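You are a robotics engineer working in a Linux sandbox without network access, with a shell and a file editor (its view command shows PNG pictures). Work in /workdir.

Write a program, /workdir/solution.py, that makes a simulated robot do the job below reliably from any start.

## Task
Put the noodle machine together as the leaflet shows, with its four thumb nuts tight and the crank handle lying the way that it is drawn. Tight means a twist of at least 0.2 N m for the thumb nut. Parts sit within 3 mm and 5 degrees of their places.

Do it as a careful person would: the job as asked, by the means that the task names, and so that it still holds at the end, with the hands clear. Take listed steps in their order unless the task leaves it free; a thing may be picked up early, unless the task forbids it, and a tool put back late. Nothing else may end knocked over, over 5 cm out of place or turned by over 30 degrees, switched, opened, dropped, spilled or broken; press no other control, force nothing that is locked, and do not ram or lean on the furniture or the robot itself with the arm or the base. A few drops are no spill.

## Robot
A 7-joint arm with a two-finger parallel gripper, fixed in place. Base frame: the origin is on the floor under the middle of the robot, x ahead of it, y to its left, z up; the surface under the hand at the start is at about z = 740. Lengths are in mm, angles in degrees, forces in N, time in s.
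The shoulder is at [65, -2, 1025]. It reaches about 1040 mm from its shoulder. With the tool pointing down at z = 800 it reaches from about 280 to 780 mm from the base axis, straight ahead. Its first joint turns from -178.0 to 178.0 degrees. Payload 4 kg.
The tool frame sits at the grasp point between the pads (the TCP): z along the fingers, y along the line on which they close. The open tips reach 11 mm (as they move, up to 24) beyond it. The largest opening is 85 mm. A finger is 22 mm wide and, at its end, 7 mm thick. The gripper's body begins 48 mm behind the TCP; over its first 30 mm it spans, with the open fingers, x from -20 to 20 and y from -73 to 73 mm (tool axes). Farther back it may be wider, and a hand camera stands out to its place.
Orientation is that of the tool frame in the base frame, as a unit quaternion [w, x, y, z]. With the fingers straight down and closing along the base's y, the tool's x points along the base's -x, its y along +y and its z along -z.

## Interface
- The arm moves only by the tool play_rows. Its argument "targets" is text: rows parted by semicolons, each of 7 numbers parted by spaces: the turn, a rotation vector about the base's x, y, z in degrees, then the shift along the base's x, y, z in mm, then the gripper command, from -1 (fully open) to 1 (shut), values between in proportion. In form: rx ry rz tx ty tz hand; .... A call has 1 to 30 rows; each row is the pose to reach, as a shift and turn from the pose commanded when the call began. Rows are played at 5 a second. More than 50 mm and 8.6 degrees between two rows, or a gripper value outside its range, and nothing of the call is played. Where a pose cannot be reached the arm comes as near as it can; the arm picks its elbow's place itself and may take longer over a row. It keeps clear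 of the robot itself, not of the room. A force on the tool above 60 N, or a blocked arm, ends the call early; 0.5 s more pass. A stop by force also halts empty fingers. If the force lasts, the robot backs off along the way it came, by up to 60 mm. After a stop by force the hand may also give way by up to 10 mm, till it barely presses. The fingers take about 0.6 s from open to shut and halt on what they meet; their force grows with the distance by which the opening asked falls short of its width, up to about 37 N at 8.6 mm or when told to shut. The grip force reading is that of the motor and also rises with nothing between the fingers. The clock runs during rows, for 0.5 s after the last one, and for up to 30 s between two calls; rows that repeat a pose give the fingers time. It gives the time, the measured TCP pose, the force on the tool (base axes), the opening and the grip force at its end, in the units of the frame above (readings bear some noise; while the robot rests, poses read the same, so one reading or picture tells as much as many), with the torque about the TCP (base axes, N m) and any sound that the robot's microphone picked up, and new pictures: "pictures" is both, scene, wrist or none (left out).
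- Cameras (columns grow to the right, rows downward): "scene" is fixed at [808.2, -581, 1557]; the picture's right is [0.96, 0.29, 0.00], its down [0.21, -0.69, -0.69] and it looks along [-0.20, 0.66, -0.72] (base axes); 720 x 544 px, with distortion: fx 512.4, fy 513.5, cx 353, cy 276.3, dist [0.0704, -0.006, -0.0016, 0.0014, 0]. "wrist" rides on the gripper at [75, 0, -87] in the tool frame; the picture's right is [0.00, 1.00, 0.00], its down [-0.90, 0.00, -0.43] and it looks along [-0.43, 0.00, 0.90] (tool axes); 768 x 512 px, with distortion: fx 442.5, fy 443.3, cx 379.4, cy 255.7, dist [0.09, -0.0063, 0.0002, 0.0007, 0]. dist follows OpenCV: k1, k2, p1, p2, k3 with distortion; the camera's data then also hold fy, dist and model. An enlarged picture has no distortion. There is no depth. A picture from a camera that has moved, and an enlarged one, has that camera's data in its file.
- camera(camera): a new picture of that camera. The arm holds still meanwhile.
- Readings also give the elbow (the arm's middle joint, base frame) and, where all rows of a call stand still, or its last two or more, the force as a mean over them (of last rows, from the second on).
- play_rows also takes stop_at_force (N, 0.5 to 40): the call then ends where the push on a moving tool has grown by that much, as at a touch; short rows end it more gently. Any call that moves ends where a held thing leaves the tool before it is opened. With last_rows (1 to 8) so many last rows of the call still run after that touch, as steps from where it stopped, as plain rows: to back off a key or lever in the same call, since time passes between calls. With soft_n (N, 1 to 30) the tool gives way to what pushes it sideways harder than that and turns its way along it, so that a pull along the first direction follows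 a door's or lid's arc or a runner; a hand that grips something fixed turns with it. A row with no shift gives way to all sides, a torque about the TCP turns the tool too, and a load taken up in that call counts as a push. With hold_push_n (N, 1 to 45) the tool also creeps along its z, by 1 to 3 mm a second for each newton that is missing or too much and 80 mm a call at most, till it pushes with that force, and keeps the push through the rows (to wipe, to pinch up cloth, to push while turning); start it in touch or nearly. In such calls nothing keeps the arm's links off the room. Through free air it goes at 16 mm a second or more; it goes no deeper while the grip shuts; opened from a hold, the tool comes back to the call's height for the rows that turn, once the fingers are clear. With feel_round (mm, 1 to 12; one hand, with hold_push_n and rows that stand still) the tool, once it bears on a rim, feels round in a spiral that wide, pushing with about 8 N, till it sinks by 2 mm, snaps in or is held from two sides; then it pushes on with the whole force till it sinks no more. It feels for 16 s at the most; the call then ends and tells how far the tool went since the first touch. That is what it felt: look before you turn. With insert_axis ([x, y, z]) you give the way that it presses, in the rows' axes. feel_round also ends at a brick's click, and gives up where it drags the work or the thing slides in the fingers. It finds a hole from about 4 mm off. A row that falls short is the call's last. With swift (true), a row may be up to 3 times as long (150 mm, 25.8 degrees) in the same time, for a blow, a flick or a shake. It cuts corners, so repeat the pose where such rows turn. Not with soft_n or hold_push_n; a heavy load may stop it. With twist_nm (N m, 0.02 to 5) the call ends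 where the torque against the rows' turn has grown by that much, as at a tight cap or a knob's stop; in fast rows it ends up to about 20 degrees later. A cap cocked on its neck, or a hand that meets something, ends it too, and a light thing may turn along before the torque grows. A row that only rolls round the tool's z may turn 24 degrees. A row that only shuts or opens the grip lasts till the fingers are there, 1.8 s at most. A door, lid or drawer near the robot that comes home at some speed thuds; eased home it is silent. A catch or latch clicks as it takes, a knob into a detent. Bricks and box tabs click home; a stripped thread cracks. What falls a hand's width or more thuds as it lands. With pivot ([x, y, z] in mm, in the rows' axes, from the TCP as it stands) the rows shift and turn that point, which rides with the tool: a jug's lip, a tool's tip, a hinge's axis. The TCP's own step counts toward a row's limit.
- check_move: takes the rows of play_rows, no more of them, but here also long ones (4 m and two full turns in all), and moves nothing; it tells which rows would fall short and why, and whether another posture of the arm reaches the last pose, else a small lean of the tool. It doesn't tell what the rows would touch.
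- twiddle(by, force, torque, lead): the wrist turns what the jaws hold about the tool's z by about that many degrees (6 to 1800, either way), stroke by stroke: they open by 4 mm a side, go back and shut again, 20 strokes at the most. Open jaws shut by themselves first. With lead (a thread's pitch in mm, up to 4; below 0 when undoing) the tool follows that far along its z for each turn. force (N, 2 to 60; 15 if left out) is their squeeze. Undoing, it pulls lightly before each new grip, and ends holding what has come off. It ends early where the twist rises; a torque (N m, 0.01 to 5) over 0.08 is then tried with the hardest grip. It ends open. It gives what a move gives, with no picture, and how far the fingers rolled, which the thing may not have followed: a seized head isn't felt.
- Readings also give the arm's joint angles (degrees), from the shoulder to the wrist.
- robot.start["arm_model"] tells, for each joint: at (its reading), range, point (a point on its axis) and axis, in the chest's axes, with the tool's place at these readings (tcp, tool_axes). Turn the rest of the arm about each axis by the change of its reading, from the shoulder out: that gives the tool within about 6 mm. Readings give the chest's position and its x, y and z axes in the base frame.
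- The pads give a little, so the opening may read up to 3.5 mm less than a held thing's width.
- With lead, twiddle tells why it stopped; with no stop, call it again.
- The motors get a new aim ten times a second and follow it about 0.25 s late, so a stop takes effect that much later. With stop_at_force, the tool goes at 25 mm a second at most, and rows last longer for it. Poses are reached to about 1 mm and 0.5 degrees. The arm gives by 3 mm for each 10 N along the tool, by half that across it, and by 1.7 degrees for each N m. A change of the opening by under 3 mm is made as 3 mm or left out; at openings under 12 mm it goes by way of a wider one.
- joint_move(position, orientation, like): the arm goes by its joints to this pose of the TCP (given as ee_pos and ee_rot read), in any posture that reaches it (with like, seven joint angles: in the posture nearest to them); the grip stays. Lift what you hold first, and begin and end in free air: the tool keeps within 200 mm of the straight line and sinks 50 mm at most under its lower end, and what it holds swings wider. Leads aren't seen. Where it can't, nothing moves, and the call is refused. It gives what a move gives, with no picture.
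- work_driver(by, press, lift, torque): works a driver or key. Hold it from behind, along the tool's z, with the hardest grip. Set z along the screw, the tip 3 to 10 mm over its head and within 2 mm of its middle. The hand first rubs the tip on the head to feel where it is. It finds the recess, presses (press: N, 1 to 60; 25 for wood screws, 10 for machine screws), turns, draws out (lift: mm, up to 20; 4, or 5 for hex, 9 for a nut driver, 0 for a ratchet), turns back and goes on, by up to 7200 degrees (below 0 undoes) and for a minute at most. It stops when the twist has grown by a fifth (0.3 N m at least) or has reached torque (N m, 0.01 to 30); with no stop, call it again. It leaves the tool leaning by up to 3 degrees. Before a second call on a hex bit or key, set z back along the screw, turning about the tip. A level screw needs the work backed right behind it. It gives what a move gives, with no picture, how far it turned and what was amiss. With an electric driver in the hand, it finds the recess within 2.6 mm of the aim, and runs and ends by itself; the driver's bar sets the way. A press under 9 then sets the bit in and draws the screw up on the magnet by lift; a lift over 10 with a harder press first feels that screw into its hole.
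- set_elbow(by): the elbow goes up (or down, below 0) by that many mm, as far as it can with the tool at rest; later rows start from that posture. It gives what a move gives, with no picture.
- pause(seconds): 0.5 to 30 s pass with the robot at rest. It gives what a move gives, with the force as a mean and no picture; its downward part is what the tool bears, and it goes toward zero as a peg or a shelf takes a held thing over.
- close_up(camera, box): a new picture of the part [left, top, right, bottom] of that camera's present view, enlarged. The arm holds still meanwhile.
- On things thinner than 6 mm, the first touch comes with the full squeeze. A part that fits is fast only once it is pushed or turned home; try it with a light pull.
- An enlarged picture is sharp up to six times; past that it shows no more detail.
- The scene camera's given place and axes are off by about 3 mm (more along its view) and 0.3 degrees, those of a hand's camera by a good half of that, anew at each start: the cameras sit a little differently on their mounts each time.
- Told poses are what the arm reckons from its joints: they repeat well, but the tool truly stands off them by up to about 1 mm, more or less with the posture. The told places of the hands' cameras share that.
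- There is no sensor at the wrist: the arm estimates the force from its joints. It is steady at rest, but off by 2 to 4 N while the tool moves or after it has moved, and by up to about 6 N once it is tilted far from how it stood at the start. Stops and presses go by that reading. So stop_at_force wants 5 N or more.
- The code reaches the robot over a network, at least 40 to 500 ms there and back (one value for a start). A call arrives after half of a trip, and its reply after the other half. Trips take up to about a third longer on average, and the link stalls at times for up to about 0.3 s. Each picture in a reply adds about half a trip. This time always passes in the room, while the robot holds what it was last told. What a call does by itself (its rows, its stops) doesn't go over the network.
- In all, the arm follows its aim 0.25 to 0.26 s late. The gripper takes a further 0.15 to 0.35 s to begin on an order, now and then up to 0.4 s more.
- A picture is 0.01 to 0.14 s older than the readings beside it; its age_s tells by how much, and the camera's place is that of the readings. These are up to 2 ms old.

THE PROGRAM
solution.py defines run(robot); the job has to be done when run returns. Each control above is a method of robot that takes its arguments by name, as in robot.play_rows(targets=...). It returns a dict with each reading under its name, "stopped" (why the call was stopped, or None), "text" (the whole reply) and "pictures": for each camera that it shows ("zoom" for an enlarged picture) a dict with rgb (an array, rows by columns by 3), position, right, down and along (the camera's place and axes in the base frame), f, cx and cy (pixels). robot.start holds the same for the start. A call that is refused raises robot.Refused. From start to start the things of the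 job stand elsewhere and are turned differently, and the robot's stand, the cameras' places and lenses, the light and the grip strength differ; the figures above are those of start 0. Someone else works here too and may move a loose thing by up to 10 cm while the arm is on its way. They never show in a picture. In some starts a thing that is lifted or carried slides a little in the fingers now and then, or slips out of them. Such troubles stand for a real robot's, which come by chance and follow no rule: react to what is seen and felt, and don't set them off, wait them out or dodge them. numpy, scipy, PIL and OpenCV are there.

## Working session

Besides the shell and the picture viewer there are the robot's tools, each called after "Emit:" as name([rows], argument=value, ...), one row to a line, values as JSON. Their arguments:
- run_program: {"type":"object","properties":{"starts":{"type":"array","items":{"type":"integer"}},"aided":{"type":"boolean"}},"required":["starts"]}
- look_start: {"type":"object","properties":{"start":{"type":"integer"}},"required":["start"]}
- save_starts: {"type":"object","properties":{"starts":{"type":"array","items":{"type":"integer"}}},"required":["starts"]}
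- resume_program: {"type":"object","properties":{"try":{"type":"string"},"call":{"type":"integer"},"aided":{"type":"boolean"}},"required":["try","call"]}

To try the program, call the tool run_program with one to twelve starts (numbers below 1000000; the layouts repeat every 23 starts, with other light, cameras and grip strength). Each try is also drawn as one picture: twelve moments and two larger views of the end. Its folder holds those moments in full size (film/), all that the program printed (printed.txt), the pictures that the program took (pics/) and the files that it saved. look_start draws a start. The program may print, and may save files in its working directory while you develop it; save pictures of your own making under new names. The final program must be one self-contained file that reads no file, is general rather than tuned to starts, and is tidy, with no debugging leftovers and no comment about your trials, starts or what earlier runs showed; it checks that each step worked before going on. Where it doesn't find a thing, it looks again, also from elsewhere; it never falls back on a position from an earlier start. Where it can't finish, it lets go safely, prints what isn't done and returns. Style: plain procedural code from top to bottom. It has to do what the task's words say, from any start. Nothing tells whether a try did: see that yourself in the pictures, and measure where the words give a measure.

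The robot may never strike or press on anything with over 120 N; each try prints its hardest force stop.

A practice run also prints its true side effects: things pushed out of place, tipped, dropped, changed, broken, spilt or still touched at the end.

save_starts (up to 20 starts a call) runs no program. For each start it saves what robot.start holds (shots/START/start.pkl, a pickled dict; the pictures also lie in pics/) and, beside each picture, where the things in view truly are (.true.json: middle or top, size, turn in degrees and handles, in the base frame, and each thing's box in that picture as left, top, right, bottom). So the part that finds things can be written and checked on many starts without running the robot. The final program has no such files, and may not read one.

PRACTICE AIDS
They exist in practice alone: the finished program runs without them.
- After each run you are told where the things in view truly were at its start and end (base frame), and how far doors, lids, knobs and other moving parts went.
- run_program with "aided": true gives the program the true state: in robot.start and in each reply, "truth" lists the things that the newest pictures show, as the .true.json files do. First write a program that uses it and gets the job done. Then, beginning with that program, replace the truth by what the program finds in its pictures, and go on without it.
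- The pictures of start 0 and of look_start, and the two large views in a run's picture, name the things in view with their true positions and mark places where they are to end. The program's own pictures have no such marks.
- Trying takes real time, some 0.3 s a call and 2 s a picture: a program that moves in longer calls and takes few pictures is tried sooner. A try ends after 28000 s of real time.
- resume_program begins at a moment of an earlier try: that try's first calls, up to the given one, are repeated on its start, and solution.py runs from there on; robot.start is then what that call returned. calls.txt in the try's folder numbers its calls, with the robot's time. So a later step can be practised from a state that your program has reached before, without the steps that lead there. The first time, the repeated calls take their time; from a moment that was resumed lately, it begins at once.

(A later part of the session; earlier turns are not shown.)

Emit:
run_program(starts=[83,63,64,65,66,46,47,48,49,50,51,52], aided=false)

```text
start 83: the program ran to its end; ended at 4098 s after 1696 calls; force stops 0; side effects: none; picture: runs/025_start83/film.png
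truly, at the start (base frame, mm): noodle machine frame middle [563.0, 355.0, 806.0], turned -43.0 degrees; bearing block middle [618.0, 20.0, 759.0], turned -146.0 degrees; bearing block middle [758.0, 83.0, 759.0], turned -121.0 degrees; bearing block middle [794.0, 14.0, 759.0], turned 98.0 degrees; bearing block middle [544.0, 137.0, 759.0], turned 80.0 degrees; smooth roller middle [268.0, 383.0, 764.0], turned 50.0 degrees; ribbed roller middle [353.0, 488.0, 762.0], turned -131.0 degrees; clamp bar middle [774.0, -85.0, 745.0], turned -57.0 degrees; smooth roller middle [314.0, 436.0, 764.0], turned 50.0 degrees; ribbed roller middle [390.0, 530.0, 762.0], turned -131.0 degrees; clamp bar middle [711.0, -28.0, 745.0], turned 5.0 degrees; noodle catcher middle [957.0, 38.0, 758.0], turned -75.0 degrees; finger guard middle [586.0, 566.0, 752.0], turned 136.0 degrees; feed chute middle [801.0, 236.0, 752.0], turned -50.0 degrees; crank handle middle [663.0, 140.0, 749.0], turned -36.0 degrees; thumb nut middle [487.0, 567.0, 747.0], turned -9.0 degrees
truly, at the end (base frame, mm): noodle machine frame middle [563.0, 355.0, 806.0], turned -43.0 degrees; bearing block middle [613.0, 323.0, 791.0], turned -43.0 degrees; bearing block middle [503.0, 426.0, 830.0], turned -43.0 degrees; bearing block middle [612.0, 323.0, 830.0], turned 137.0 degrees; bearing block middle [503.0, 427.0, 791.0], turned 137.0 degrees; smooth roller middle [561.0, 372.0, 798.0], turned 48.0 degrees; ribbed roller middle [502.0, 314.0, 788.0], turned -133.0 degrees; clamp bar middle [613.0, 324.0, 856.0], turned -43.0 degrees; smooth roller middle [561.0, 372.0, 837.0], turned 48.0 degrees; ribbed roller middle [518.0, 333.0, 788.0], turned -133.0 degrees; clamp bar middle [504.0,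 426.0, 856.0], turned -44.0 degrees; noodle catcher middle [504.0, 316.0, 772.0], turned -44.0 degrees; finger guard middle [586.0, 566.0, 752.0], turned 136.0 degrees; feed chute middle [801.0, 236.0, 752.0], turned -50.0 degrees; crank handle middle [663.0, 140.0, 749.0], turned -35.0 degrees; thumb nut middle [487.0, 567.0, 747.0], turned -9.0 degrees
catcher: something is in the way over the frame
bearing block: the bearing block slipped out of the fingers
clamp bar: the clamp bar slipped out of the fingers
thumb nut: the thumb nut has left its stud
thumb nut: the thumb nut does not go in
thumb nut: the thumb nut does not go in
thumb nut: the thumb nut does not go in
thumb nut: the thumb nut does not go in
thumb nut: the thumb nut does not go in
thumb nut: the thumb nut does not go in
thumb nut: the thumb nut does not go in
thumb nut: the thumb nut does not go in
thumb nut: the thumb nut does not go in
thumb nut: the thumb nut does not go in
thumb nut: the thumb nut does not go in
thumb nut: the thumb nut does not go in
thumb nut: the thumb nut does not go in
thumb nut: the thumb nut does not go in
thumb nut: the thumb nut does not go in
thumb nut: the thumb nut does not go in
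thumb nut: the thumb nut does not go in
thumb nut: the thumb nut does not go in
thumb nut: the thumb nut does not go in
Not done: thumb nut, thumb nut, thumb nut, thumb nut, finger guard, feed chute, crank handle

start 63: the program ran to its end; ended at 1679 s after 539 calls; force stops 0; side effects: none; picture: runs/025_start63/film.png
truly, at the start (base frame, mm): noodle machine frame middle [535.0, 341.0, 806.0], turned -45.0 degrees; bearing block middle [691.0, 244.0, 759.0], turned -123.0 degrees; bearing block middle [532.0, 124.0, 759.0], turned -7.0 degrees; bearing block middle [345.0, 270.0, 759.0], turned 40.0 degrees; bearing block middle [743.0, 258.0, 759.0], turned 58.0 degrees; smooth roller middle [193.0, 447.0, 764.0], turned 49.0 degrees; ribbed roller middle [280.0, 550.0, 762.0], turned -132.0 degrees; clamp bar middle [586.0, 63.0, 745.0], turned 119.0 degrees; smooth roller middle [240.0, 499.0, 764.0], turned 49.0 degrees; ribbed roller middle [317.0, 591.0, 762.0], turned -132.0 degrees; clamp bar middle [699.0, -38.0, 745.0], turned 36.0 degrees; noodle catcher middle [783.0, 49.0, 758.0], turned -41.0 degrees; finger guard middle [439.0, 632.0, 752.0], turned 96.0 degrees; feed chute middle [860.0, 126.0, 752.0], turned -44.0 degrees; crank handle middle [649.0, 138.0, 749.0], turned -49.0 degrees; thumb nut middle [412.0, 250.0, 747.0], turned 136.0 degrees
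truly, at the end (base frame, mm): noodle machine frame middle [535.0, 341.0, 806.0], turned -45.0 degrees; bearing block middle [583.0, 308.0, 830.0], turned 135.0 degrees; smooth roller middle [534.0, 358.0, 798.0], turned 46.0 degrees; ribbed roller middle [472.0, 301.0, 788.0], turned -135.0 degrees; clamp bar middle [583.0, 308.0, 856.0], turned -45.0 degrees; smooth roller middle [533.0, 358.0, 837.0], turned 46.0 degrees; ribbed roller middle [490.0, 320.0, 788.0], turned -135.0 degrees; noodle catcher middle [474.0, 305.0, 772.0], turned -45.0 degrees; finger guard middle [460.0, 290.0, 826.0], turned -45.0 degrees; feed chute middle [581.0, 411.0, 822.0], turned -45.0 degrees; crank handle middle [614.0, 231.0, 795.0], turned -45.0 degrees; thumb nut middle [460.0, 396.0, 868.0], turned -75.0 degrees; thumb nut middle [566.0, 290.0, 868.0], turned 174.0 degrees; thumb nut middle [601.0, 325.0, 868.0], turned 155.0 degrees; leaflet middle [841.0, 387.0, 873.0], turned -46.0 degrees
thumb nut: the thumb nut slipped out of the fingers
The noodle machine is put together.

start 64: the program ran to its end; ended at 1681 s after 548 calls; force stops 0; side effects: none; picture: runs/025_start64/film.png
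truly, at the start (base frame, mm): noodle machine frame middle [606.0, 199.0, 806.0], turned -45.0 degrees; bearing block middle [526.0, 1.0, 759.0], turned 11.0 degrees; bearing block middle [765.0, 116.0, 759.0], turned 136.0 degrees; bearing block middle [785.0, 48.0, 759.0], turned 56.0 degrees; bearing block middle [773.0, -261.0, 759.0], turned -156.0 degrees; smooth roller middle [266.0, 291.0, 764.0], turned 48.0 degrees; ribbed roller middle [354.0, 392.0, 762.0], turned -133.0 degrees; clamp bar middle [759.0, -144.0, 745.0], turned -48.0 degrees; smooth roller middle [313.0, 343.0, 764.0], turned 48.0 degrees; ribbed roller middle [392.0, 433.0, 762.0], turned -133.0 degrees; clamp bar middle [748.0, -218.0, 745.0], turned 141.0 degrees; noodle catcher middle [840.0, -85.0, 758.0], turned -46.0 degrees; finger guard middle [539.0, 464.0, 752.0], turned 122.0 degrees; feed chute middle [937.0, 0.0, 752.0], turned -22.0 degrees; crank handle middle [667.0, -29.0, 749.0], turned 131.0 degrees; thumb nut middle [517.0, 337.0, 747.0], turned -36.0 degrees
truly, at the end (base frame, mm): noodle machine frame middle [606.0, 199.0, 806.0], turned -45.0 degrees; bearing block middle [548.0, 272.0, 791.0], turned 135.0 degrees; bearing block middle [548.0, 272.0, 830.0], turned 135.0 degrees; bearing block middle [654.0, 166.0, 830.0], turned -45.0 degrees; smooth roller middle [605.0, 216.0, 837.0], turned 46.0 degrees; ribbed roller middle [543.0, 161.0, 788.0], turned -135.0 degrees; clamp bar middle [654.0, 166.0, 856.0], turned -45.0 degrees; smooth roller middle [604.0, 217.0, 798.0], turned 46.0 degrees; ribbed roller middle [560.0, 179.0, 788.0], turned 45.0 degrees; clamp bar middle [549.0, 272.0, 856.0], turned 136.0 degrees; noodle catcher middle [545.0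, 164.0, 772.0], turned -45.0 degrees; finger guard middle [530.0, 148.0, 826.0], turned -45.0 degrees; feed chute middle [651.0, 271.0, 822.0], turned -45.0 degrees; crank handle middle [685.0, 90.0, 795.0], turned -45.0 degrees; thumb nut middle [531.0, 255.0, 868.0], turned -90.0 degrees; thumb nut middle [671.0, 184.0, 868.0], turned 23.0 degrees
The noodle machine is put together.

start 65: the program ran to its end; ended at 2126 s after 554 calls; force stops 0; side effects: none; picture: runs/025_start65/film.png
truly, at the start (base frame, mm): noodle machine frame middle [486.0, 333.0, 806.0], turned -48.0 degrees; bearing block middle [371.0, 220.0, 759.0], turned 34.0 degrees; bearing block middle [712.0, 278.0, 759.0], turned 16.0 degrees; bearing block middle [409.0, 178.0, 759.0], turned 103.0 degrees; bearing block middle [597.0, -14.0, 759.0], turned -123.0 degrees; smooth roller middle [172.0, 394.0, 764.0], turned 53.0 degrees; ribbed roller middle [250.0, 503.0, 762.0], turned -128.0 degrees; clamp bar middle [626.0, -66.0, 745.0], turned -53.0 degrees; smooth roller middle [214.0, 450.0, 764.0], turned 53.0 degrees; ribbed roller middle [284.0, 547.0, 762.0], turned -128.0 degrees; clamp bar middle [670.0, -110.0, 745.0], turned 119.0 degrees; noodle catcher middle [738.0, 21.0, 758.0], turned 139.0 degrees; finger guard middle [482.0, 620.0, 752.0], turned -171.0 degrees; feed chute middle [785.0, 167.0, 752.0], turned -33.0 degrees; crank handle middle [576.0, 115.0, 749.0], turned -64.0 degrees; thumb nut middle [435.0, 122.0, 747.0], turned 169.0 degrees
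truly, at the end (base frame, mm): noodle machine frame middle [486.0, 333.0, 806.0], turned -48.0 degrees; bearing block middle [432.0, 409.0, 791.0], turned 132.0 degrees; bearing block middle [533.0, 298.0, 830.0], turned -48.0 degrees; bearing block middle [433.0, 410.0, 830.0], turned 132.0 degrees; bearing block middle [533.0, 297.0, 791.0], turned -48.0 degrees; smooth roller middle [486.0, 350.0, 798.0], turned 43.0 degrees; ribbed roller middle [421.0, 298.0, 788.0], turned -138.0 degrees; clamp bar middle [533.0, 297.0, 856.0], turned 132.0 degrees; smooth roller middle [486.0, 350.0, 837.0], turned 43.0 degrees; ribbed roller middle [440.0, 315.0, 788.0], turned -138.0 degrees; clamp bar middle [433.0, 410.0, 856.0], turned 132.0 degrees; noodle catcher middle [424.0, 300.0, 772.0], turned -48.0 degrees; finger guard middle [408.0, 287.0, 826.0], turned 132.0 degrees; feed chute middle [536.0, 402.0, 822.0], turned -48.0 degrees; crank handle middle [559.0, 219.0, 795.0], turned -48.0 degrees; thumb nut middle [414.0, 393.0, 868.0], turned -158.0 degrees
clamp bar: the fingers missed the clamp bar
The noodle machine is put together.

start 66: the program ran to its end; ended at 1814 s after 597 calls; force stops 0; side effects: none; picture: runs/025_start66/film.png
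truly, at the start (base frame, mm): noodle machine frame middle [452.0, 335.0, 806.0], turned -40.0 degrees; bearing block middle [525.0, 99.0, 759.0], turned 125.0 degrees; bearing block middle [635.0, 286.0, 759.0], turned 35.0 degrees; bearing block middle [370.0, 150.0, 759.0], turned 45.0 degrees; bearing block middle [542.0, -6.0, 759.0], turned -47.0 degrees; smooth roller middle [134.0, 429.0, 764.0], turned 48.0 degrees; ribbed roller middle [223.0, 529.0, 762.0], turned -134.0 degrees; clamp bar middle [586.0, 44.0, 745.0], turned 67.0 degrees; smooth roller middle [182.0, 480.0, 764.0], turned 48.0 degrees; ribbed roller middle [261.0, 570.0, 762.0], turned -134.0 degrees; clamp bar middle [640.0, -33.0, 745.0], turned 165.0 degrees; noodle catcher middle [684.0, 70.0, 758.0], turned -48.0 degrees; finger guard middle [486.0, 656.0, 752.0], turned 20.0 degrees; feed chute middle [787.0, 116.0, 752.0], turned -53.0 degrees; crank handle middle [588.0, 194.0, 749.0], turned -147.0 degrees; thumb nut middle [200.0, 298.0, 747.0], turned -10.0 degrees
truly, at the end (base frame, mm): noodle machine frame middle [452.0, 335.0, 806.0], turned -40.0 degrees; bearing block middle [503.0, 306.0, 830.0], turned 140.0 degrees; bearing block middle [388.0, 403.0, 791.0], turned 140.0 degrees; bearing block middle [503.0, 306.0, 791.0], turned 140.0 degrees; bearing block middle [389.0, 403.0, 830.0], turned -40.0 degrees; smooth roller middle [449.0, 352.0, 798.0], turned 51.0 degrees; ribbed roller middle [392.0, 292.0, 788.0], turned -130.0 degrees; clamp bar middle [503.0, 307.0, 856.0], turned -40.0 degrees; smooth roller middle [449.0, 352.0, 837.0], turned 50.0 degrees; ribbed roller middle [409.0, 311.0, 788.0], turned 50.0 degrees; clamp bar middle [389.0, 403.0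, 856.0], turned -40.0 degrees; noodle catcher middle [395.0, 294.0, 772.0], turned -40.0 degrees; finger guard middle [381.0, 279.0, 826.0], turned -40.0 degrees; feed chute middle [492.0, 410.0, 822.0], turned -41.0 degrees; crank handle middle [540.0, 233.0, 795.0], turned -40.0 degrees; thumb nut middle [487.0, 288.0, 868.0], turned -62.0 degrees
bearing block: the bearing block slipped out of the fingers
smooth roller: the smooth roller slipped out of the fingers
thumb nut: the thumb nut slipped out of the fingers
The noodle machine is put together.

start 46: the program ran to its end; ended at 1767 s after 527 calls; force stops 0; side effects: none; picture: runs/025_start46/film.png
truly, at the start (base frame, mm): noodle machine frame middle [579.0, 223.0, 806.0], turned -44.0 degrees; bearing block middle [364.0, 197.0, 759.0], turned -43.0 degrees; bearing block middle [614.0, -15.0, 759.0], turned -134.0 degrees; bearing block middle [733.0, 114.0, 759.0], turned 13.0 degrees; bearing block middle [683.0, -116.0, 759.0], turned -151.0 degrees; smooth roller middle [290.0, 309.0, 764.0], turned 43.0 degrees; ribbed roller middle [388.0, 401.0, 762.0], turned -138.0 degrees; clamp bar middle [731.0, -183.0, 745.0], turned -55.0 degrees; smooth roller middle [343.0, 356.0, 764.0], turned 43.0 degrees; ribbed roller middle [430.0, 438.0, 762.0], turned -138.0 degrees; clamp bar middle [794.0, -214.0, 745.0], turned -28.0 degrees; noodle catcher middle [824.0, -58.0, 758.0], turned -51.0 degrees; finger guard middle [607.0, 511.0, 752.0], turned 87.0 degrees; feed chute middle [881.0, 41.0, 752.0], turned -48.0 degrees; crank handle middle [694.0, 32.0, 749.0], turned -50.0 degrees; thumb nut middle [240.0, 258.0, 747.0], turned -57.0 degrees
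truly, at the end (base frame, mm): noodle machine frame middle [579.0, 223.0, 806.0], turned -44.0 degrees; bearing block middle [628.0, 190.0, 830.0], turned -44.0 degrees; bearing block middle [628.0, 189.0, 791.0], turned -44.0 degrees; bearing block middle [520.0, 295.0, 830.0], turned 136.0 degrees; bearing block middle [520.0, 295.0, 791.0], turned -44.0 degrees; smooth roller middle [577.0, 239.0, 798.0], turned 47.0 degrees; ribbed roller middle [516.0, 184.0, 788.0], turned -134.0 degrees; clamp bar middle [520.0, 296.0, 856.0], turned -44.0 degrees; smooth roller middle [577.0, 240.0, 837.0], turned 47.0 degrees; ribbed roller middle [535.0, 202.0, 788.0], turned -134.0 degrees; clamp bar middle [629.0, 190.0, 856.0], turned -44.0 degrees; noodle catcher middle [519.0, 186.0, 772.0], turned -44.0 degrees; finger guard middle [505.0, 171.0, 826.0], turned -44.0 degrees; feed chute middle [624.0, 295.0, 822.0], turned -44.0 degrees; crank handle middle [660.0, 114.0, 795.0], turned -44.0 degrees; thumb nut middle [645.0, 208.0, 868.0], turned -112.0 degrees
clamp bar: the clamp bar slipped out of the fingers
The noodle machine is put together.

start 47: the program ran to its end; ended at 2412 s after 913 calls; force stops 3, the hardest at 87 N; side effects: none; picture: runs/025_start47/film.png
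truly, at the start (base frame, mm): noodle machine frame middle [590.0, 299.0, 806.0], turned -53.0 degrees; bearing block middle [817.0, 228.0, 759.0], turned 165.0 degrees; bearing block middle [620.0, 70.0, 759.0], turned 175.0 degrees; bearing block middle [504.0, 116.0, 759.0], turned -152.0 degrees; bearing block middle [752.0, -94.0, 759.0], turned -119.0 degrees; smooth roller middle [290.0, 354.0, 764.0], turned 48.0 degrees; ribbed roller middle [378.0, 455.0, 762.0], turned -133.0 degrees; clamp bar middle [613.0, -8.0, 745.0], turned 38.0 degrees; smooth roller middle [338.0, 405.0, 764.0], turned 48.0 degrees; ribbed roller middle [416.0, 496.0, 762.0], turned -133.0 degrees; clamp bar middle [766.0, -148.0, 745.0], turned -46.0 degrees; noodle catcher middle [822.0, -10.0, 758.0], turned -53.0 degrees; finger guard middle [601.0, 617.0, 752.0], turned -148.0 degrees; feed chute middle [897.0, 115.0, 752.0], turned -34.0 degrees; crank handle middle [718.0, 113.0, 749.0], turned 16.0 degrees; thumb nut middle [445.0, 204.0, 747.0], turned -50.0 degrees
truly, at the end (base frame, mm): noodle machine frame middle [590.0, 299.0, 806.0], turned -53.0 degrees; bearing block middle [634.0, 259.0, 830.0], turned 127.0 degrees; bearing block middle [634.0, 260.0, 791.0], turned 127.0 degrees; bearing block middle [542.0, 379.0, 791.0], turned -52.0 degrees; bearing block middle [542.0, 379.0, 830.0], turned -53.0 degrees; smooth roller middle [591.0, 317.0, 798.0], turned 38.0 degrees; ribbed roller middle [522.0, 270.0, 788.0], turned -143.0 degrees; clamp bar middle [634.0, 260.0, 856.0], turned -53.0 degrees; smooth roller middle [591.0, 314.0, 837.0], turned -143.0 degrees; ribbed roller middle [542.0, 285.0, 788.0], turned 37.0 degrees; clamp bar middle [542.0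, 379.0, 856.0], turned -53.0 degrees; noodle catcher middle [525.0, 272.0, 772.0], turned -53.0 degrees; finger guard middle [508.0, 259.0, 826.0], turned 128.0 degrees; feed chute middle [641.0, 335.0, 822.0], turned -45.0 degrees; crank handle middle [718.0, 113.0, 749.0], turned 16.0 degrees; thumb nut middle [562.0, 394.0, 868.0], turned -112.0 degrees
feed chute: the frame is not where it was
feed chute: the arm was stopped on its way
feed chute: the arm was stopped on its way
feed chute: the arm was stopped on its way
feed chute: something is in the way on the table
feed chute: the arm was stopped on its way
feed chute: the arm was stopped on its way
feed chute: the feed chute slipped out of the fingers
feed chute: the fingers missed the feed chute
feed chute: the feed chute is not where it was
feed chute: the feed chute is not where it was
feed chute: the feed chute is not where it was
feed chute: the feed chute is not to be found
feed chute: the feed chute is not to be found
feed chute: the feed chute is not to be found
feed chute: the feed chute is not to be found
feed chute: the feed chute is not to be found
feed chute: the feed chute is not to be found
feed chute: the feed chute is not to be found
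Not done: feed chute, crank handle

start 48: the program ran to its end; ended at 1581 s after 532 calls; force stops 0; side effects: none; picture: runs/025_start48/film.png
truly, at the start (base frame, mm): noodle machine frame middle [523.0, 358.0, 806.0], turned -41.0 degrees; bearing block middle [513.0, 134.0, 759.0], turned -38.0 degrees; bearing block middle [477.0, 174.0, 759.0], turned -138.0 degrees; bearing block middle [599.0, 14.0, 759.0], turned 143.0 degrees; bearing block middle [543.0, 28.0, 759.0], turned 121.0 degrees; smooth roller middle [213.0, 420.0, 764.0], turned 46.0 degrees; ribbed roller middle [305.0, 518.0, 762.0], turned -135.0 degrees; clamp bar middle [670.0, -21.0, 745.0], turned 43.0 degrees; smooth roller middle [263.0, 470.0, 764.0], turned 46.0 degrees; ribbed roller middle [345.0, 557.0, 762.0], turned -135.0 degrees; clamp bar middle [710.0, -82.0, 745.0], turned -47.0 degrees; noodle catcher middle [779.0, 34.0, 758.0], turned -57.0 degrees; finger guard middle [511.0, 628.0, 752.0], turned 70.0 degrees; feed chute middle [830.0, 163.0, 752.0], turned -48.0 degrees; crank handle middle [652.0, 137.0, 749.0], turned -48.0 degrees; thumb nut middle [360.0, 279.0, 747.0], turned 157.0 degrees
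truly, at the end (base frame, mm): noodle machine frame middle [523.0, 358.0, 806.0], turned -41.0 degrees; bearing block middle [462.0, 427.0, 791.0], turned -41.0 degrees; bearing block middle [460.0, 427.0, 830.0], turned -41.0 degrees; bearing block middle [573.0, 328.0, 830.0], turned 139.0 degrees; bearing block middle [574.0, 329.0, 791.0], turned 139.0 degrees; smooth roller middle [521.0, 375.0, 798.0], turned 50.0 degrees; ribbed roller middle [463.0, 315.0, 788.0], turned -131.0 degrees; clamp bar middle [461.0, 427.0, 856.0], turned -42.0 degrees; smooth roller middle [521.0, 375.0, 837.0], turned 50.0 degrees; ribbed roller middle [480.0, 334.0, 788.0], turned 49.0 degrees; clamp bar middle [575.0, 328.0, 856.0], turned -41.0 degrees; noodle catcher middle [465.0, 318.0, 772.0], turned -42.0 degrees; finger guard middle [452.0, 302.0, 826.0], turned -41.0 degrees; feed chute middle [565.0, 432.0, 822.0], turned -41.0 degrees; crank handle middle [610.0, 254.0, 795.0], turned -41.0 degrees; thumb nut middle [477.0, 446.0, 868.0], turned 106.0 degrees
The noodle machine is put together.

start 49: the program ran to its end; ended at 1959 s after 546 calls; force stops 0; side effects: none; picture: runs/025_start49/film.png
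truly, at the start (base frame, mm): noodle machine frame middle [393.0, 411.0, 806.0], turned -45.0 degrees; bearing block middle [567.0, 289.0, 759.0], turned -165.0 degrees; bearing block middle [280.0, 256.0, 759.0], turned 29.0 degrees; bearing block middle [547.0, 65.0, 759.0], turned 76.0 degrees; bearing block middle [580.0, 352.0, 759.0], turned -147.0 degrees; smooth roller middle [65.0, 470.0, 764.0], turned 44.0 degrees; ribbed roller middle [160.0, 565.0, 762.0], turned -137.0 degrees; clamp bar middle [410.0, 127.0, 745.0], turned 180.0 degrees; smooth roller middle [116.0, 518.0, 764.0], turned 44.0 degrees; ribbed roller middle [201.0, 603.0, 762.0], turned -137.0 degrees; clamp bar middle [529.0, -16.0, 745.0], turned 41.0 degrees; noodle catcher middle [613.0, 145.0, 758.0], turned -26.0 degrees; finger guard middle [315.0, 763.0, 752.0], turned -78.0 degrees; feed chute middle [703.0, 226.0, 752.0], turned -38.0 degrees; crank handle middle [476.0, 229.0, 749.0], turned 118.0 degrees; thumb nut middle [496.0, 619.0, 747.0], turned 110.0 degrees
truly, at the end (base frame, mm): noodle machine frame middle [393.0, 411.0, 806.0], turned -45.0 degrees; bearing block middle [442.0, 378.0, 830.0], turned -45.0 degrees; bearing block middle [336.0, 485.0, 830.0], turned 135.0 degrees; bearing block middle [336.0, 484.0, 791.0], turned -45.0 degrees; smooth roller middle [391.0, 429.0, 798.0], turned 46.0 degrees; ribbed roller middle [330.0, 373.0, 788.0], turned -135.0 degrees; clamp bar middle [442.0, 378.0, 856.0], turned 135.0 degrees; smooth roller middle [392.0, 428.0, 837.0], turned 46.0 degrees; ribbed roller middle [348.0, 391.0, 788.0], turned 45.0 degrees; clamp bar middle [336.0, 485.0, 856.0], turned 135.0 degrees; noodle catcher middle [333.0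, 376.0, 772.0], turned -45.0 degrees; finger guard middle [319.0, 361.0, 826.0], turned -45.0 degrees; feed chute middle [440.0, 481.0, 822.0], turned -45.0 degrees; crank handle middle [473.0, 302.0, 795.0], turned -45.0 degrees; thumb nut middle [459.0, 396.0, 868.0], turned 56.0 degrees; thumb nut middle [318.0, 467.0, 868.0], turned 108.0 degrees
The noodle machine is put together.

start 50: the program ran to its end; ended at 3375 s after 1174 calls; force stops 1, the hardest at 64 N; side effects: none; picture: runs/025_start50/film.png
truly, at the start (base frame, mm): noodle machine frame middle [535.0, 341.0, 806.0], turned -45.0 degrees; bearing block middle [489.0, 117.0, 759.0], turned 117.0 degrees; bearing block middle [656.0, 27.0, 759.0], turned 33.0 degrees; bearing block middle [692.0, -101.0, 759.0], turned -120.0 degrees; bearing block middle [669.0, -35.0, 759.0], turned 108.0 degrees; smooth roller middle [199.0, 460.0, 764.0], turned 34.0 degrees; ribbed roller middle [309.0, 535.0, 762.0], turned -147.0 degrees; clamp bar middle [654.0, 153.0, 745.0], turned -94.0 degrees; smooth roller middle [257.0, 497.0, 764.0], turned 34.0 degrees; ribbed roller middle [356.0, 566.0, 762.0], turned -147.0 degrees; clamp bar middle [922.0, 42.0, 745.0], turned 105.0 degrees; noodle catcher middle [772.0, 96.0, 758.0], turned -45.0 degrees; finger guard middle [587.0, 642.0, 752.0], turned 140.0 degrees; feed chute middle [834.0, 163.0, 752.0], turned -45.0 degrees; crank handle middle [705.0, 249.0, 749.0], turned -131.0 degrees; thumb nut middle [479.0, 176.0, 747.0], turned -169.0 degrees
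truly, at the end (base frame, mm): noodle machine frame middle [535.0, 340.0, 806.0], turned -45.0 degrees; bearing block middle [584.0, 308.0, 830.0], turned 135.0 degrees; bearing block middle [583.0, 308.0, 791.0], turned 135.0 degrees; bearing block middle [477.0, 414.0, 791.0], turned -45.0 degrees; bearing block middle [477.0, 414.0, 830.0], turned 135.0 degrees; smooth roller middle [533.0, 358.0, 798.0], turned 46.0 degrees; ribbed roller middle [471.0, 303.0, 788.0], turned -135.0 degrees; clamp bar middle [478.0, 414.0, 856.0], turned 135.0 degrees; smooth roller middle [533.0, 360.0, 837.0], turned 45.0 degrees; ribbed roller middle [489.0, 320.0, 788.0], turned 45.0 degrees; clamp bar middle [584.0, 308.0, 856.0], turned 134.0 degrees; noodle catcher middle [474.0, 304.0, 772.0], turned -45.0 degrees; finger guard middle [587.0, 642.0, 752.0], turned 140.0 degrees; feed chute middle [834.0, 163.0, 752.0], turned -45.0 degrees; crank handle middle [705.0, 249.0, 749.0], turned -131.0 degrees; thumb nut middle [495.0, 431.0, 868.0], turned 140.0 degrees
clamp bar: the clamp bar slipped out of the fingers
thumb nut: the thumb nut has left its stud
thumb nut: the thumb nut is not where it was
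thumb nut: there is no way to bring the thumb nut to its place
thumb nut: the thumb nut is not where it was
thumb nut: the thumb nut is not where it was
thumb nut: the thumb nut is not where it was
thumb nut: the thumb nut is not where it was
thumb nut: the fingers missed the thumb nut
thumb nut: there is no way to bring the thumb nut to its place
thumb nut: there is no way to bring the thumb nut to its place
thumb nut: there is no way to bring the thumb nut to its place
thumb nut: there is no way to bring the thumb nut to its place
thumb nut: there is no way to bring the thumb nut to its place
thumb nut: there is no way to bring the thumb nut to its place
thumb nut: there is no way to bring the thumb nut to its place
thumb nut: there is no way to bring the thumb nut to its place
thumb nut: there is no way to bring the thumb nut to its place
thumb nut: there is no way to bring the thumb nut to its place
thumb nut: there is no way to bring the thumb nut to its place
thumb nut: the thumb nut is not to be found
Not done: thumb nut, finger guard, feed chute, crank handle

start 51: the program ran to its end; ended at 2178 s after 633 calls; force stops 0; side effects: none; picture: runs/025_start51/film.png
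truly, at the start (base frame, mm): noodle machine frame middle [535.0, 270.0, 806.0], turned -45.0 degrees; bearing block middle [496.0, 62.0, 759.0], turned -90.0 degrees; bearing block middle [590.0, -88.0, 759.0], turned -26.0 degrees; bearing block middle [436.0, 129.0, 759.0], turned 90.0 degrees; bearing block middle [733.0, 165.0, 759.0], turned 141.0 degrees; smooth roller middle [205.0, 365.0, 764.0], turned 34.0 degrees; ribbed roller middle [315.0, 442.0, 762.0], turned -147.0 degrees; clamp bar middle [669.0, -47.0, 745.0], turned 175.0 degrees; smooth roller middle [263.0, 403.0, 764.0], turned 34.0 degrees; ribbed roller middle [361.0, 473.0, 762.0], turned -147.0 degrees; clamp bar middle [710.0, -155.0, 745.0], turned -76.0 degrees; noodle catcher middle [777.0, -13.0, 758.0], turned -43.0 degrees; finger guard middle [510.0, 612.0, 752.0], turned -62.0 degrees; feed chute middle [824.0, 92.0, 752.0], turned -43.0 degrees; crank handle middle [640.0, 85.0, 749.0], turned -45.0 degrees; thumb nut middle [363.0, 186.0, 747.0], turned 143.0 degrees
truly, at the end (base frame, mm): noodle machine frame middle [535.0, 270.0, 806.0], turned -45.0 degrees; bearing block middle [477.0, 343.0, 830.0], turned -45.0 degrees; bearing block middle [478.0, 343.0, 791.0], turned 135.0 degrees; bearing block middle [583.0, 237.0, 830.0], turned 135.0 degrees; smooth roller middle [533.0, 287.0, 798.0], turned 45.0 degrees; ribbed roller middle [472.0, 231.0, 788.0], turned -135.0 degrees; clamp bar middle [584.0, 237.0, 856.0], turned 135.0 degrees; smooth roller middle [533.0, 287.0, 837.0], turned 46.0 degrees; ribbed roller middle [491.0, 249.0, 788.0], turned -135.0 degrees; clamp bar middle [478.0, 343.0, 856.0], turned 135.0 degrees; noodle catcher middle [474.0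, 234.0, 772.0], turned -45.0 degrees; finger guard middle [460.0, 219.0, 826.0], turned -45.0 degrees; feed chute middle [581.0, 341.0, 822.0], turned -45.0 degrees; crank handle middle [614.0, 160.0, 795.0], turned -45.0 degrees; thumb nut middle [566.0, 220.0, 868.0], turned 112.0 degrees; thumb nut middle [495.0, 360.0, 868.0], turned 52.0 degrees
catcher: the fingers missed the catcher
bearing block: the bearing block slipped out of the fingers
The noodle machine is put together.

start 52: the program ran to its end; ended at 2143 s after 626 calls; force stops 0; side effects: none; picture: runs/025_start52/film.png
truly, at the start (base frame, mm): noodle machine frame middle [551.0, 278.0, 806.0], turned -46.0 degrees; bearing block middle [395.0, 183.0, 759.0], turned -107.0 degrees; bearing block middle [486.0, 68.0, 759.0], turned -94.0 degrees; bearing block middle [733.0, 235.0, 759.0], turned -80.0 degrees; bearing block middle [706.0, -192.0, 759.0], turned 99.0 degrees; smooth roller middle [206.0, 388.0, 764.0], turned 37.0 degrees; ribbed roller middle [312.0, 471.0, 762.0], turned -144.0 degrees; clamp bar middle [552.0, 28.0, 745.0], turned -136.0 degrees; smooth roller middle [263.0, 430.0, 764.0], turned 37.0 degrees; ribbed roller middle [357.0, 504.0, 762.0], turned -144.0 degrees; clamp bar middle [711.0, -130.0, 745.0], turned -133.0 degrees; noodle catcher middle [778.0, -16.0, 758.0], turned -43.0 degrees; finger guard middle [506.0, 625.0, 752.0], turned 10.0 degrees; feed chute middle [923.0, -3.0, 752.0], turned 122.0 degrees; crank handle middle [700.0, 125.0, 749.0], turned -44.0 degrees; thumb nut middle [498.0, 448.0, 747.0], turned 126.0 degrees
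truly, at the end (base frame, mm): noodle machine frame middle [551.0, 278.0, 806.0], turned -46.0 degrees; bearing block middle [598.0, 245.0, 791.0], turned -47.0 degrees; bearing block middle [598.0, 244.0, 830.0], turned -46.0 degrees; bearing block middle [495.0, 353.0, 830.0], turned 134.0 degrees; smooth roller middle [550.0, 296.0, 798.0], turned 44.0 degrees; ribbed roller middle [487.0, 242.0, 788.0], turned -136.0 degrees; clamp bar middle [599.0, 244.0, 856.0], turned 134.0 degrees; smooth roller middle [550.0, 296.0, 837.0], turned 44.0 degrees; ribbed roller middle [505.0, 259.0, 788.0], turned 44.0 degrees; clamp bar middle [495.0, 354.0, 856.0], turned 134.0 degrees; noodle catcher middle [490.0, 244.0, 772.0], turned -46.0 degrees; finger guard middle [475.0, 230.0, 826.0], turned -47.0 degrees; feed chute middle [599.0, 349.0, 822.0], turned 134.0 degrees; crank handle middle [627.0, 167.0, 795.0], turned -46.0 degrees; thumb nut middle [477.0, 336.0, 868.0], turned -121.0 degrees; thumb nut middle [616.0, 261.0, 868.0], turned 31.0 degrees
thumb nut: the thumb nut slipped out of the fingers
thumb nut: the thumb nut slipped out of the fingers
thumb nut: the thumb nut slipped out of the fingers
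The noodle machine is put together.
```

```bash
cd /workdir
cat dev/lg.sh; n=$(grep -n "STEP thumb" runs/025_start83/log.txt | head -1 | cut -d: -f1); sed -n "$n,+130p" runs/025_start83/log.txt | cut -c1-230
```

```text
#!/bin/bash
# usage: [W=200] [X='extra|regex'] lg.sh RUNDIR [from-regex] [to-regex]   compact log (look numbers as #N)
sed -n "/${2:-.}/,/${3:-ZZZZ}/p" /workdir/runs/$1/log.txt | sed 's/array(//g; s/np.float64//g; s/  */ /g; s/\[ /[/g; s/\. / /g; s/\.\]/]/g; s/-0\([] ,]\)/0\1/g' | awk -v x="^ (marks|${X:-ZZZ})" '/^ look/{p=p "#" $2; next} $0 ~ x {next} {print p substr($0,1,'${W:-200}'); p=""}'
STEP thumb nut (-75, -24.5, 121) staging False cost 0.0 drop 0 opening 45 width 25.3 lean 0 [413. 247. 740.] [ 0. -0.  1.] -> [ 0. -0.  1.] t=795
  look 95 t=801.4
  rival [ 0.2  0.3 -0.1] [ 0. -0.  1.] 0.54
  sight thumb nut [ 0.2  0.3 -0.  -0.  -0.  -0.5] 0.53
  down False [ 0.5  0.5  0.1  0.  -0.2  0.1]
  closed 25.6 26.8 [-0.1  0.1  0.2 -0.   0.2  0.1] [-0.5, -0.3, 0.1] t=813.6
  look 96 t=813.6
  gripped [ 0.3  0.  -0.2  0.  -0.2 -0.1] 0.55
  marks 109 of 133
  low route: 17 steps, rise 0, heights [40, 40, 66, 66, 123, 181]
  look 97 t=819.8
  load [(array([ 0.1,  0.1,  0.3, -0. ,  0.1,  0. ]), 0.41), (array([ 0.2,  0.1,  0.1, -0. ,  0.2,  0. ]), 0.41)]
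  frame [ 0.01  0.41  0.21 -0.    0.   -0.05] 0.54
  look 98 t=825.3
  load [(array([ 0. ,  0. , -0.2, -0. ,  0.1,  0. ]), 0.41), (array([ 0. ,  0. , -0.2, -0. ,  0.1,  0. ]), 0.41)]
  frame [-0.11  0.18 -0.1   0.    0.   -0.  ] 0.52
  placed True [ 0.1 -0.3  6. ] [0.0, -0.1, 1.5]
  twiddle [-0.6 -0.8 31.8] 910.0 38.0 None
  twiddle [-1.  -0.6 26.6] 890.0 38.0 None
  twiddle [-0.3 -0.1 27.6] 731.0 38.0 None
  twiddle [ 1.2 -0.3 29.8] 350.0 38.4 None
  twiddle [-25.6  10.7  14.3] 0.0 0.0 the grip shut on nothing
  twiddle [-25.9   4.   17.3] 0.0 0.0 the jaws are shut, and hold nothing
TROUBLE Trouble('the thumb nut has left its stud') t=1140 
  look 99 t=1146.8
  look 100 t=1150.4
  look 101 t=1157.0
  review frame [ 0.  -0.3  0.1 -0.   0.  -0. ] 0.5
  review cradle [ 0.5 -0.7  0.2  0.   0.  -0. ] 0.62
  fallen thumb nut [(0.6, 487, 408, 868, 1.0, 'askew'), (0.6, 487, 408, 868, 1.0, 'askew'), (0.22, 739, 281, 753, 0.0, 'table'), (0.21, 400, 424, 776, 0.7, 'askew'), (0.17, 400, 424, 780, 0.6, 'askew')]
  review finger guard [ 0.2 -0.2  0.1  0.   0.   0. ] 0.66
  review thumb nut [-0.   0.  -0.  -0.  -0.  -0.1] 0.57
STEP thumb nut (-75, -24.5, 121) staging False cost 1.0 drop 0 opening 45 width 25.3 lean 0 [350. 260. 740.] [ 0. -0.  1.] -> [-0. -0.  1.] t=1157
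  look 102 t=1179.8
  rival [ 0.1  0.4 -0.1] [ 0. -0.  1.] 0.52
  sight thumb nut [ 0.   0.5 -0.  -0.  -0.  -0.7] 0.51
  down False [ 0.  -0.1  0.4 -0.  -0.2  0.3]
  closed 25.6 26.8 [-0.6 -1.  -0.2 -0.1 -0.1 -0.2] [-0.1, -1.5, -0.7] t=1191.6
  look 103 t=1191.6
  gripped [0.4 0.5 0.2 0.1 0.1 0.2] 0.58
  marks 122 of 132
  low route: 16 steps, rise 0, heights [44, 42, 67, 101, 176, 181]
  look 104 t=1197.5
  load [(array([-0.1, -0. ,  0. ,  0. , -0.4,  0. ]), 0.63), (array([-0.2, -0. ,  0.2,  0. , -1.2,  0. ]), 0.66)]
  frame [ 0.17  0.24 -0.38 -0.   -0.    0.04] 0.53
  look 105 t=1203.0
  load [(array([ 0. ,  0.2,  0.9, -0. , -0.5, -0. ]), 0.68), (array([-0.1,  0.2,  1.1, -0. , -0.7, -0. ]), 0.69)]
  frame [-0.02  0.16  0.1  -0.   -0.    0.01] 0.49
  placed True [ 0.4  0.6 16. ] [-0.6, -0.3, -1.3]
  look 106 t=1209.2
  load [(array([-0.1,  0.2,  0.6, -0. , -0.7, -0. ]), 0.69), (array([-0.3,  0.2,  0.9, -0. , -1.1, -0. ]), 0.7)]
  frame [-0.15 -0.14 -0.12 -0.   -0.   -0.02] 0.49
  placed True [-0.5 -0.3 15.8] [-0.7, -0.2, -0.2]
  felt [ 0.2 -1.9 11.6] None
  look 107 t=1233.1
  load [(array([ 0.1,  0.1,  1.5, -0. , -0.6, -0. ]), 0.13), (array([ 0.5, -0. ,  4.4, -0. , -1.3, -0. ]), 0.61)]
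  frame [ 0.09 -0.16 -0.02 -0.   -0.   -0.01] 0.54
  look 108 t=1236.7
  load [(array([ 0.8,  0. ,  5.2, -0. , -1.1, -0. ]), 0.64), (array([ 0.9,  0. ,  5.1, -0. , -1.1, -0. ]), 0.64)]
  frame [ 0.25  0.01  0.18 -0.   -0.    0.02] 0.49
  placed True [ 0.1  0.1 16. ] [0.3, -0.4, 0.7]
  felt [ 5.   0.  15.5] None
  look 109 t=1260.6
  load [(array([ 0.7, -0. ,  5.1, -0. , -1.4, -0. ]), 0.62), (array([ 0.7, -0. ,  5.1, -0. , -1.8, -0. ]), 0.63)]
  frame [-0.17  0.23 -0.2  -0.   -0.   -0.01] 0.52
  look 110 t=1266.2
  load [(array([ 0.9, -0. ,  5.9, -0. , -1.3, -0. ]), 0.64), (array([ 1.1, -0. ,  5.7, -0. , -1.6, -0. ]), 0.65)]
  frame [-0.07 -0.22  0.09 -0.   -0.    0.02] 0.5
  placed True [-0.6  0.3 16.5] [-0.1, 0.2, -0.1]
  felt [ 4.3 -0.4 16.4] None
TROUBLE Trouble('the thumb nut does not go in') t=1290 
  low route: 12 steps, rise 0, heights [172, 168, 96, 60]
  drive None [5.  0.7] [ 39.  39.   0. 111.  -3.  31.  94.]
  look 111 t=1295.3
  load [(array([ 0.8, -0.1,  5.1, -0. , -1.6, -0. ]), 0.6), (array([ 0.8, -0.1,  5. , -0. , -1.8, -0. ]), 0.6)]
  set down True [-0.2 -0.4  1.2]
  look 112 t=1306.7
  look 113 t=1310.5
  look 114 t=1317.2
  review frame [-0.  -0.   0.2  0.  -0.  -0. ] 0.52
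  review cradle [0.  0.  0.1 0.  0.  0. ] 0.62
  review finger guard [ 0.  -0.1  0.   0.  -0.  -0. ] 0.66
  review thumb nut [-0.   0.   0.  -0.  -0.  -0.3] 0.56
  review thumb nut [ 0.   0.  -0.   0.1 -0.1 -0.9] 0.6
STEP thumb nut (-75, -24.5, 121) staging False cost 1.0 drop 0 opening 45 width 25.3 lean 0 [384. 272. 740.] [0. 0. 1.] -> [0. 0. 1.] t=1317
  look 115 t=1334.2
  rival [-0.2 -0.5 -0. ] [ 0. -0.  1.] 0.5
  rival [-1.   0.7  0. ] [ 0.  0. -1.] 0.32
  sight thumb nut [-0.4 -0.3 -0.  -0.   0.   0.3] 0.49
  down False [ 0.1  0.2  0.2  0.  -0.   0.1]
  closed 24.8 27.1 [ 0.  -0.  -0.2  0.1 -0.   0.1] [-0.3, 0.0, 1.4] t=1343.9
  look 116 t=1343.9
  gripped [-0.  -0.   0.2 -0.1  0.  -0.1] 0.53
  marks 121 of 133
  low route: 26 steps, rise 0, heights [40, 40, 40, 40, 40, 67, 67, 126, 181]
  look 117 t=1353.5
  load [(array([-0.3,  0.2, -0.7, -0. , -0.4,  0. ]), 0.63), (array([-0.5,  0.3, -0.5, -0. , -1.4,  0. ]), 0.67)]
  frame [-0.01 -0.03 -0.18 -0.   -0.    0.02] 0.5
  look 118 t=1358.8
  load [(array([-0.2,  0.4,  0. , -0. , -0.7, -0. ]), 0.63), (array([-0.4,  0.5,  0.4, -0. , -1.2,  0. ]), 0.65)]
  frame [ 0.    0.26 -0.06 -0.   -0.    0.  ] 0.51
  look 119 t=1362.4
  load [(array([-0.2,  0.1,  0.2, -0. , -0.8,  0. ]), 0.67), (array([-0.4,  0.1,  0.4, -0. , -1. ,  0. ]), 0.68)]
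  frame [ 0.01 -0.25  0.02 -0.   -0.    0.  ] 0.5
  placed True [-0.4  0.4 15.4] [-0.5, -1.9, 0.9]
  look 120 t=1368.8
  load [(array([-0.4,  0.4, -0.3, -0. , -1.2,  0. ]), 0.61), (array([-0.8,  0.5,  0.2, -0. , -1.7,  0. ]), 0.65)]
  frame [-0.22  0.2  -0.14 -0.   -0.    0.01] 0.5
  placed True [ 0.1 -0.1 15.1] [-0.4, -0.5, 0.6]
  felt [ 0.9 -0.6 14.2] None
  look 121 t=1392.6
  load [(array([-0.1,  0.4,  1.6, -0.1, -1.3,  0. ]), 0.65), (array([-0.3,  0.4,  2. , -0.1, -1.9,  0. ]), 0.68)]
  frame [ 0.28 -0.16  0.12 -0.   -0.   -0.03] 0.5
  look 122 t=1396.3
  load [(array([-0.1,  0.4,  2. , -0.1, -1.5,  0. ]), 0.67), (array([-0.2,  0.5,  2.1, -0.1, -1.9,  0. ]), 0.68)]
  frame [-0.    0.12  0.1  -0.   -0.    0.02] 0.49
  placed True [ 0.5 -0.  15.6] [0.6, -1.6, 0.6]
  felt [ 1.2 -0.3 15.3] None
  look 123 t=1419.8
  load [(array([-0.2,  0.5,  2.1, -0.1, -1.9,  0. ]), 0.66), (array([-0.3,  0.5,  2.3, -0.1, -2.5,  0. ]), 0.68)]
  frame [ 0.16 -0.02 -0.15 -0.   -0.   -0.01] 0.48
  look 124 t=1423.3
  load [(array([-0.2,  0.3,  2.4, -0.1, -2.1,  0. ]), 0.66), (array([-0.3,  0.3,  2.7, -0.1, -2.4,  0. ]), 0.67)]
  frame [-0.18 -0.01  0.22 -0.   -0.    0.  ] 0.48
  look 125 t=1426.9
  load [(array([-0.3,  0.3,  2.1, -0.1, -2.3,  0. ]), 0.67), (array([-0.5,  0.3,  2.3, -0.1, -2.6,  0. ]), 0.68)]
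  frame [-0.14 -0.15 -0.11 -0.   -0.   -0.01] 0.48
  placed True [-0.6 -0.5 15.3] [-0.3, -1.2, 0.5]
  felt [-1.1 -0.3 14.9] None
TROUBLE Trouble('the thumb nut does not go in') t=1450 
  low route: 26 steps, rise 0, heights [174, 149, 74, 65, 38, 38, 38, 38, 38]
```

```bash
cd /workdir; n=$(grep -n "has left its stud" runs/025_start50/log.txt | head -1 | cut -d: -f1); sed -n "$((n-40)),+90p" runs/025_start50/log.txt | cut -c1-230
```

```text
  marks 97 of 115
  low route: 27 steps, rise 0, heights [45, 41, 41, 52, 56, 56, 64, 114, 172]
  look 86 t=927.5
  load [(array([-0. , -0.1, -0.1, -0. , -0. , -0. ]), 0.27), (array([-0.1, -0.1,  0.1, -0. , -0. , -0. ]), 0.27)]
  frame [-0.26  0.42  0.28  0.    0.   -0.07] 0.47
  look 87 t=932.4
  load [(array([-0.1, -0.2, -0.2, -0. , -0.1, -0. ]), 0.4), (array([-0.3, -0.2, -0. , -0. , -0.1, -0. ]), 0.4)]
  frame [ 0.02  0.09 -0.01  0.    0.   -0.  ] 0.5
  placed True [ 0.4 -0.3  5.7] [-0.3, -0.1, 1.4]
  twiddle [-1.  -0.8 31.8] 900.0 37.9 None
  twiddle [-0.4 -0.2 26.7] 900.0 37.9 None
  twiddle [-1.8 -0.  28.1] 424.0 37.9 the twist at the wrist rose to the torque asked for
  look 88 t=1133.6
  frame [ 0.33 -0.42 -0.08  0.   -0.    0.07] 0.48
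  check [ 0.2 -0.1  0.3  0.   0.1  0. ] 0.55 misfit 0.13
STEP thumb nut (75, -24.5, 121) staging False cost 0.0 drop 0 opening 45 width 25.3 lean 0 [327. 368. 740.] [ 0. -0.  1.] -> [0. 0. 1.] t=1134
  look 89 t=1139.0
  rival [-0.5  0.1 -0.1] [-0. -0.  1.] 0.44
  sight thumb nut [-0.5  0.1 -0.   0.   0.   0.1] 0.43
  down False [-0.3 -0.3 -0.8  0.1  0.2  0.2]
  closed 24.7 26.3 [ 0.3  0.1 -0.7  0.1  0.2  0.3] [1.2, 0.2, -1.0] t=1149.4
  look 90 t=1149.4
  gripped [-0.3  0.8  0.7 -0.1 -0.2 -0.3] 0.52
  marks 94 of 113
  low route: 27 steps, rise 0, heights [41, 41, 41, 41, 41, 54, 54, 112, 174]
  look 91 t=1158.4
  load [(array([-0.1, -0. , -0.6, -0. ,  0.1,  0. ]), 0.41), (array([ 0. , -0. , -0.8, -0. ,  0.3,  0. ]), 0.42)]
  frame [ 0.13  0.09 -0.42  0.   -0.   -0.07] 0.52
  look 92 t=1163.0
  load [(array([ 0. , -0.2, -0.2, -0. ,  0.1, -0. ]), 0.41), (array([ 0. , -0.2, -0.2, -0. ,  0.1,  0. ]), 0.41)]
  frame [-0.3  -0.13  0.19  0.   -0.   -0.02] 0.53
  placed True [ 0.2 -0.3  6.2] [0.2, 0.0, 1.0]
  twiddle [-0.4 -0.3 32.9] 920.0 37.9 None
  twiddle [-1.1  0.3 25.7] 900.0 37.7 None
  twiddle [ 0.1 -0.3 28.5] 420.0 37.7 None
  twiddle [-25.1  13.4  17.4] 0.0 0.0 the grip shut on nothing
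  twiddle [-0.   0.  30.1] -760.0 39.1 None
  twiddle [ 0.2  0.3 31.8] -720.0 37.9 None
  twiddle [ 0.3 -0.1 31.1] -720.0 37.7 None
  twiddle [-0.1 -0.5 28.7] -204.0 37.2 it turns too hard, or the strokes slip, at about 0.40 N m
TROUBLE Trouble('the thumb nut has left its stud') t=1640 
  look 93 t=1644.3
  look 94 t=1647.9
  look 95 t=1654.1
  review frame [ 0.2  0.3  0.1  0.  -0.   0.2] 0.44
  fallen thumb nut [(0.47, 567, 290, 874, 1.0, 'askew'), (0.47, 567, 290, 874, 1.0, 'askew'), (0.34, 730, 385, 764, -0.5, 'askew'), (0.25, 401, 468, 747, 1.0, 'table'), (0.23, 397, 469, 747, -1.0, 'table')]
  review crank handle [-0.4 -0.1  0.1 -0.   0.   0.1] 0.41
STEP thumb nut (75, -24.5, 121) staging False cost 1.1 drop 0 opening 45 width 25.3 lean 0 [559. 123. 740.] [ 0. -0.  1.] -> [-0. -0.  1.] t=1654
  look 96 t=1669.8
  rival [-1.   0.2 -0.2] [-0. -0.  1.] 0.58
  sight thumb nut [-1.   0.2 -0.  -0.   0.  -0.1] 0.57
  down False [-0.1 -0.5  0.3  0.1  0.4  0. ]
  closed 25.2 27.2 [-0.2  0.2 -0.2 -0.   0.3  0. ] [-0.6, -1.5, -1.0] t=1680.2
  look 97 t=1680.2
  gripped [ 0.6 -0.1  0.2  0.  -0.3 -0. ] 0.55
  marks 110 of 130
  low route: 24 steps, rise 0, heights [40, 40, 40, 40, 40, 57, 132, 182]
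  look 98 t=1688.5
  load [(array([ 0. ,  0.5,  0. ,  0. ,  0. , -0. ]), 0.47), (array([ 0.1,  0.5, -0.1,  0. ,  0.1, -0. ]), 0.47)]
  frame [ 0.39 -0.04 -0.2  -0.   -0.   -0.05] 0.53
  look 99 t=1693.3
  load [(array([ 0.2,  0.4,  0.4,  0. ,  0. , -0. ]), 0.18), (array([ 0.7,  0.6,  3.4, -0. ,  0.1, -0. ]), 0.51)]
  frame [-0.25  0.06  0.2  -0.   -0.    0.01] 0.52
  look 100 t=1696.5
  load [(array([ 0.8,  0.8,  4.3, -0. ,  0.1, -0. ]), 0.51), (array([ 0.8,  0.8,  4.4, -0. ,  0.1, -0. ]), 0.51)]
  frame [-0.01  0.02  0.09 -0.   -0.   -0.01] 0.52
  look 101 t=1699.4
  load [(array([ 0.9,  0.6,  4.6,  0. ,  0.2, -0. ]), 0.52), (array([ 0.9,  0.6,  4.7,  0. ,  0.2, -0. ]), 0.52)]
  frame [-0.02  0.05  0.01 -0.   -0.   -0.02] 0.53
  placed True [ 1.2  0.6 21.3] [-2.3, -1.4, 5.0]
  look 102 t=1704.4
  load [(array([ 0.9,  0.5,  4.8,  0. ,  0.2, -0. ]), 0.51), (array([ 1. ,  0.5,  4.7,  0. ,  0.1, -0. ]), 0.51)]
  frame [-0.22 -0.15 -0.14 -0.    0.    0.02] 0.52
  look 103 t=1707.4
  load [(array([ 1. ,  0.5,  5. ,  0. ,  0.2, -0. ]), 0.5), (array([ 1.1,  0.5,  4.9,  0. ,  0.1, -0. ]), 0.51)]
  frame [ 0.04  0.06  0.08 -0.   -0.   -0.  ] 0.51
  look 104 t=1710.4
  load [(array([ 1.1,  0.5,  5.1, -0. ,  0.2, -0. ]), 0.51), (array([ 1.2,  0.5,  4.9, -0. ,  0.2, -0. ]), 0.51)]
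  frame [ 0.14 -0.12 -0.01 -0.   -0.    0.  ] 0.52
  look 105 t=1713.9
  load [(array([ 1. ,  0.6,  5. , -0. ,  0.2, -0. ]), 0.5), (array([ 1.1,  0.6,  4.9, -0. ,  0.2, -0. ]), 0.51)]
  frame [-0.04  0.1   0.06 -0.   -0.   -0.02] 0.51
  placed True [ 1.2  1.1 21.6] [-0.7, -0.1, 2.9]
  felt [ 6.3  1.9 21.9] None
  look 106 t=1736.3
  load [(array([ 1. ,  0.7,  4.9, -0. ,  0.1, -0. ]), 0.49), (array([ 1.1,  0.7,  4.8, -0. , -0.3, -0. ]), 0.49)]
  frame [ 0.04  0.08  0.   -0.    0.    0.01] 0.55
  look 107 t=1742.7
  load [(array([ 1.1,  0.6,  5.4, -0. ,  0.2, -0. ]), 0.53), (array([ 1. ,  0.6,  5.5, -0. ,  0.2, -0. ]), 0.54)]
  frame [ 0.03 -0.19  0.   -0.   -0.    0.  ] 0.53
  look 108 t=1745.8
```

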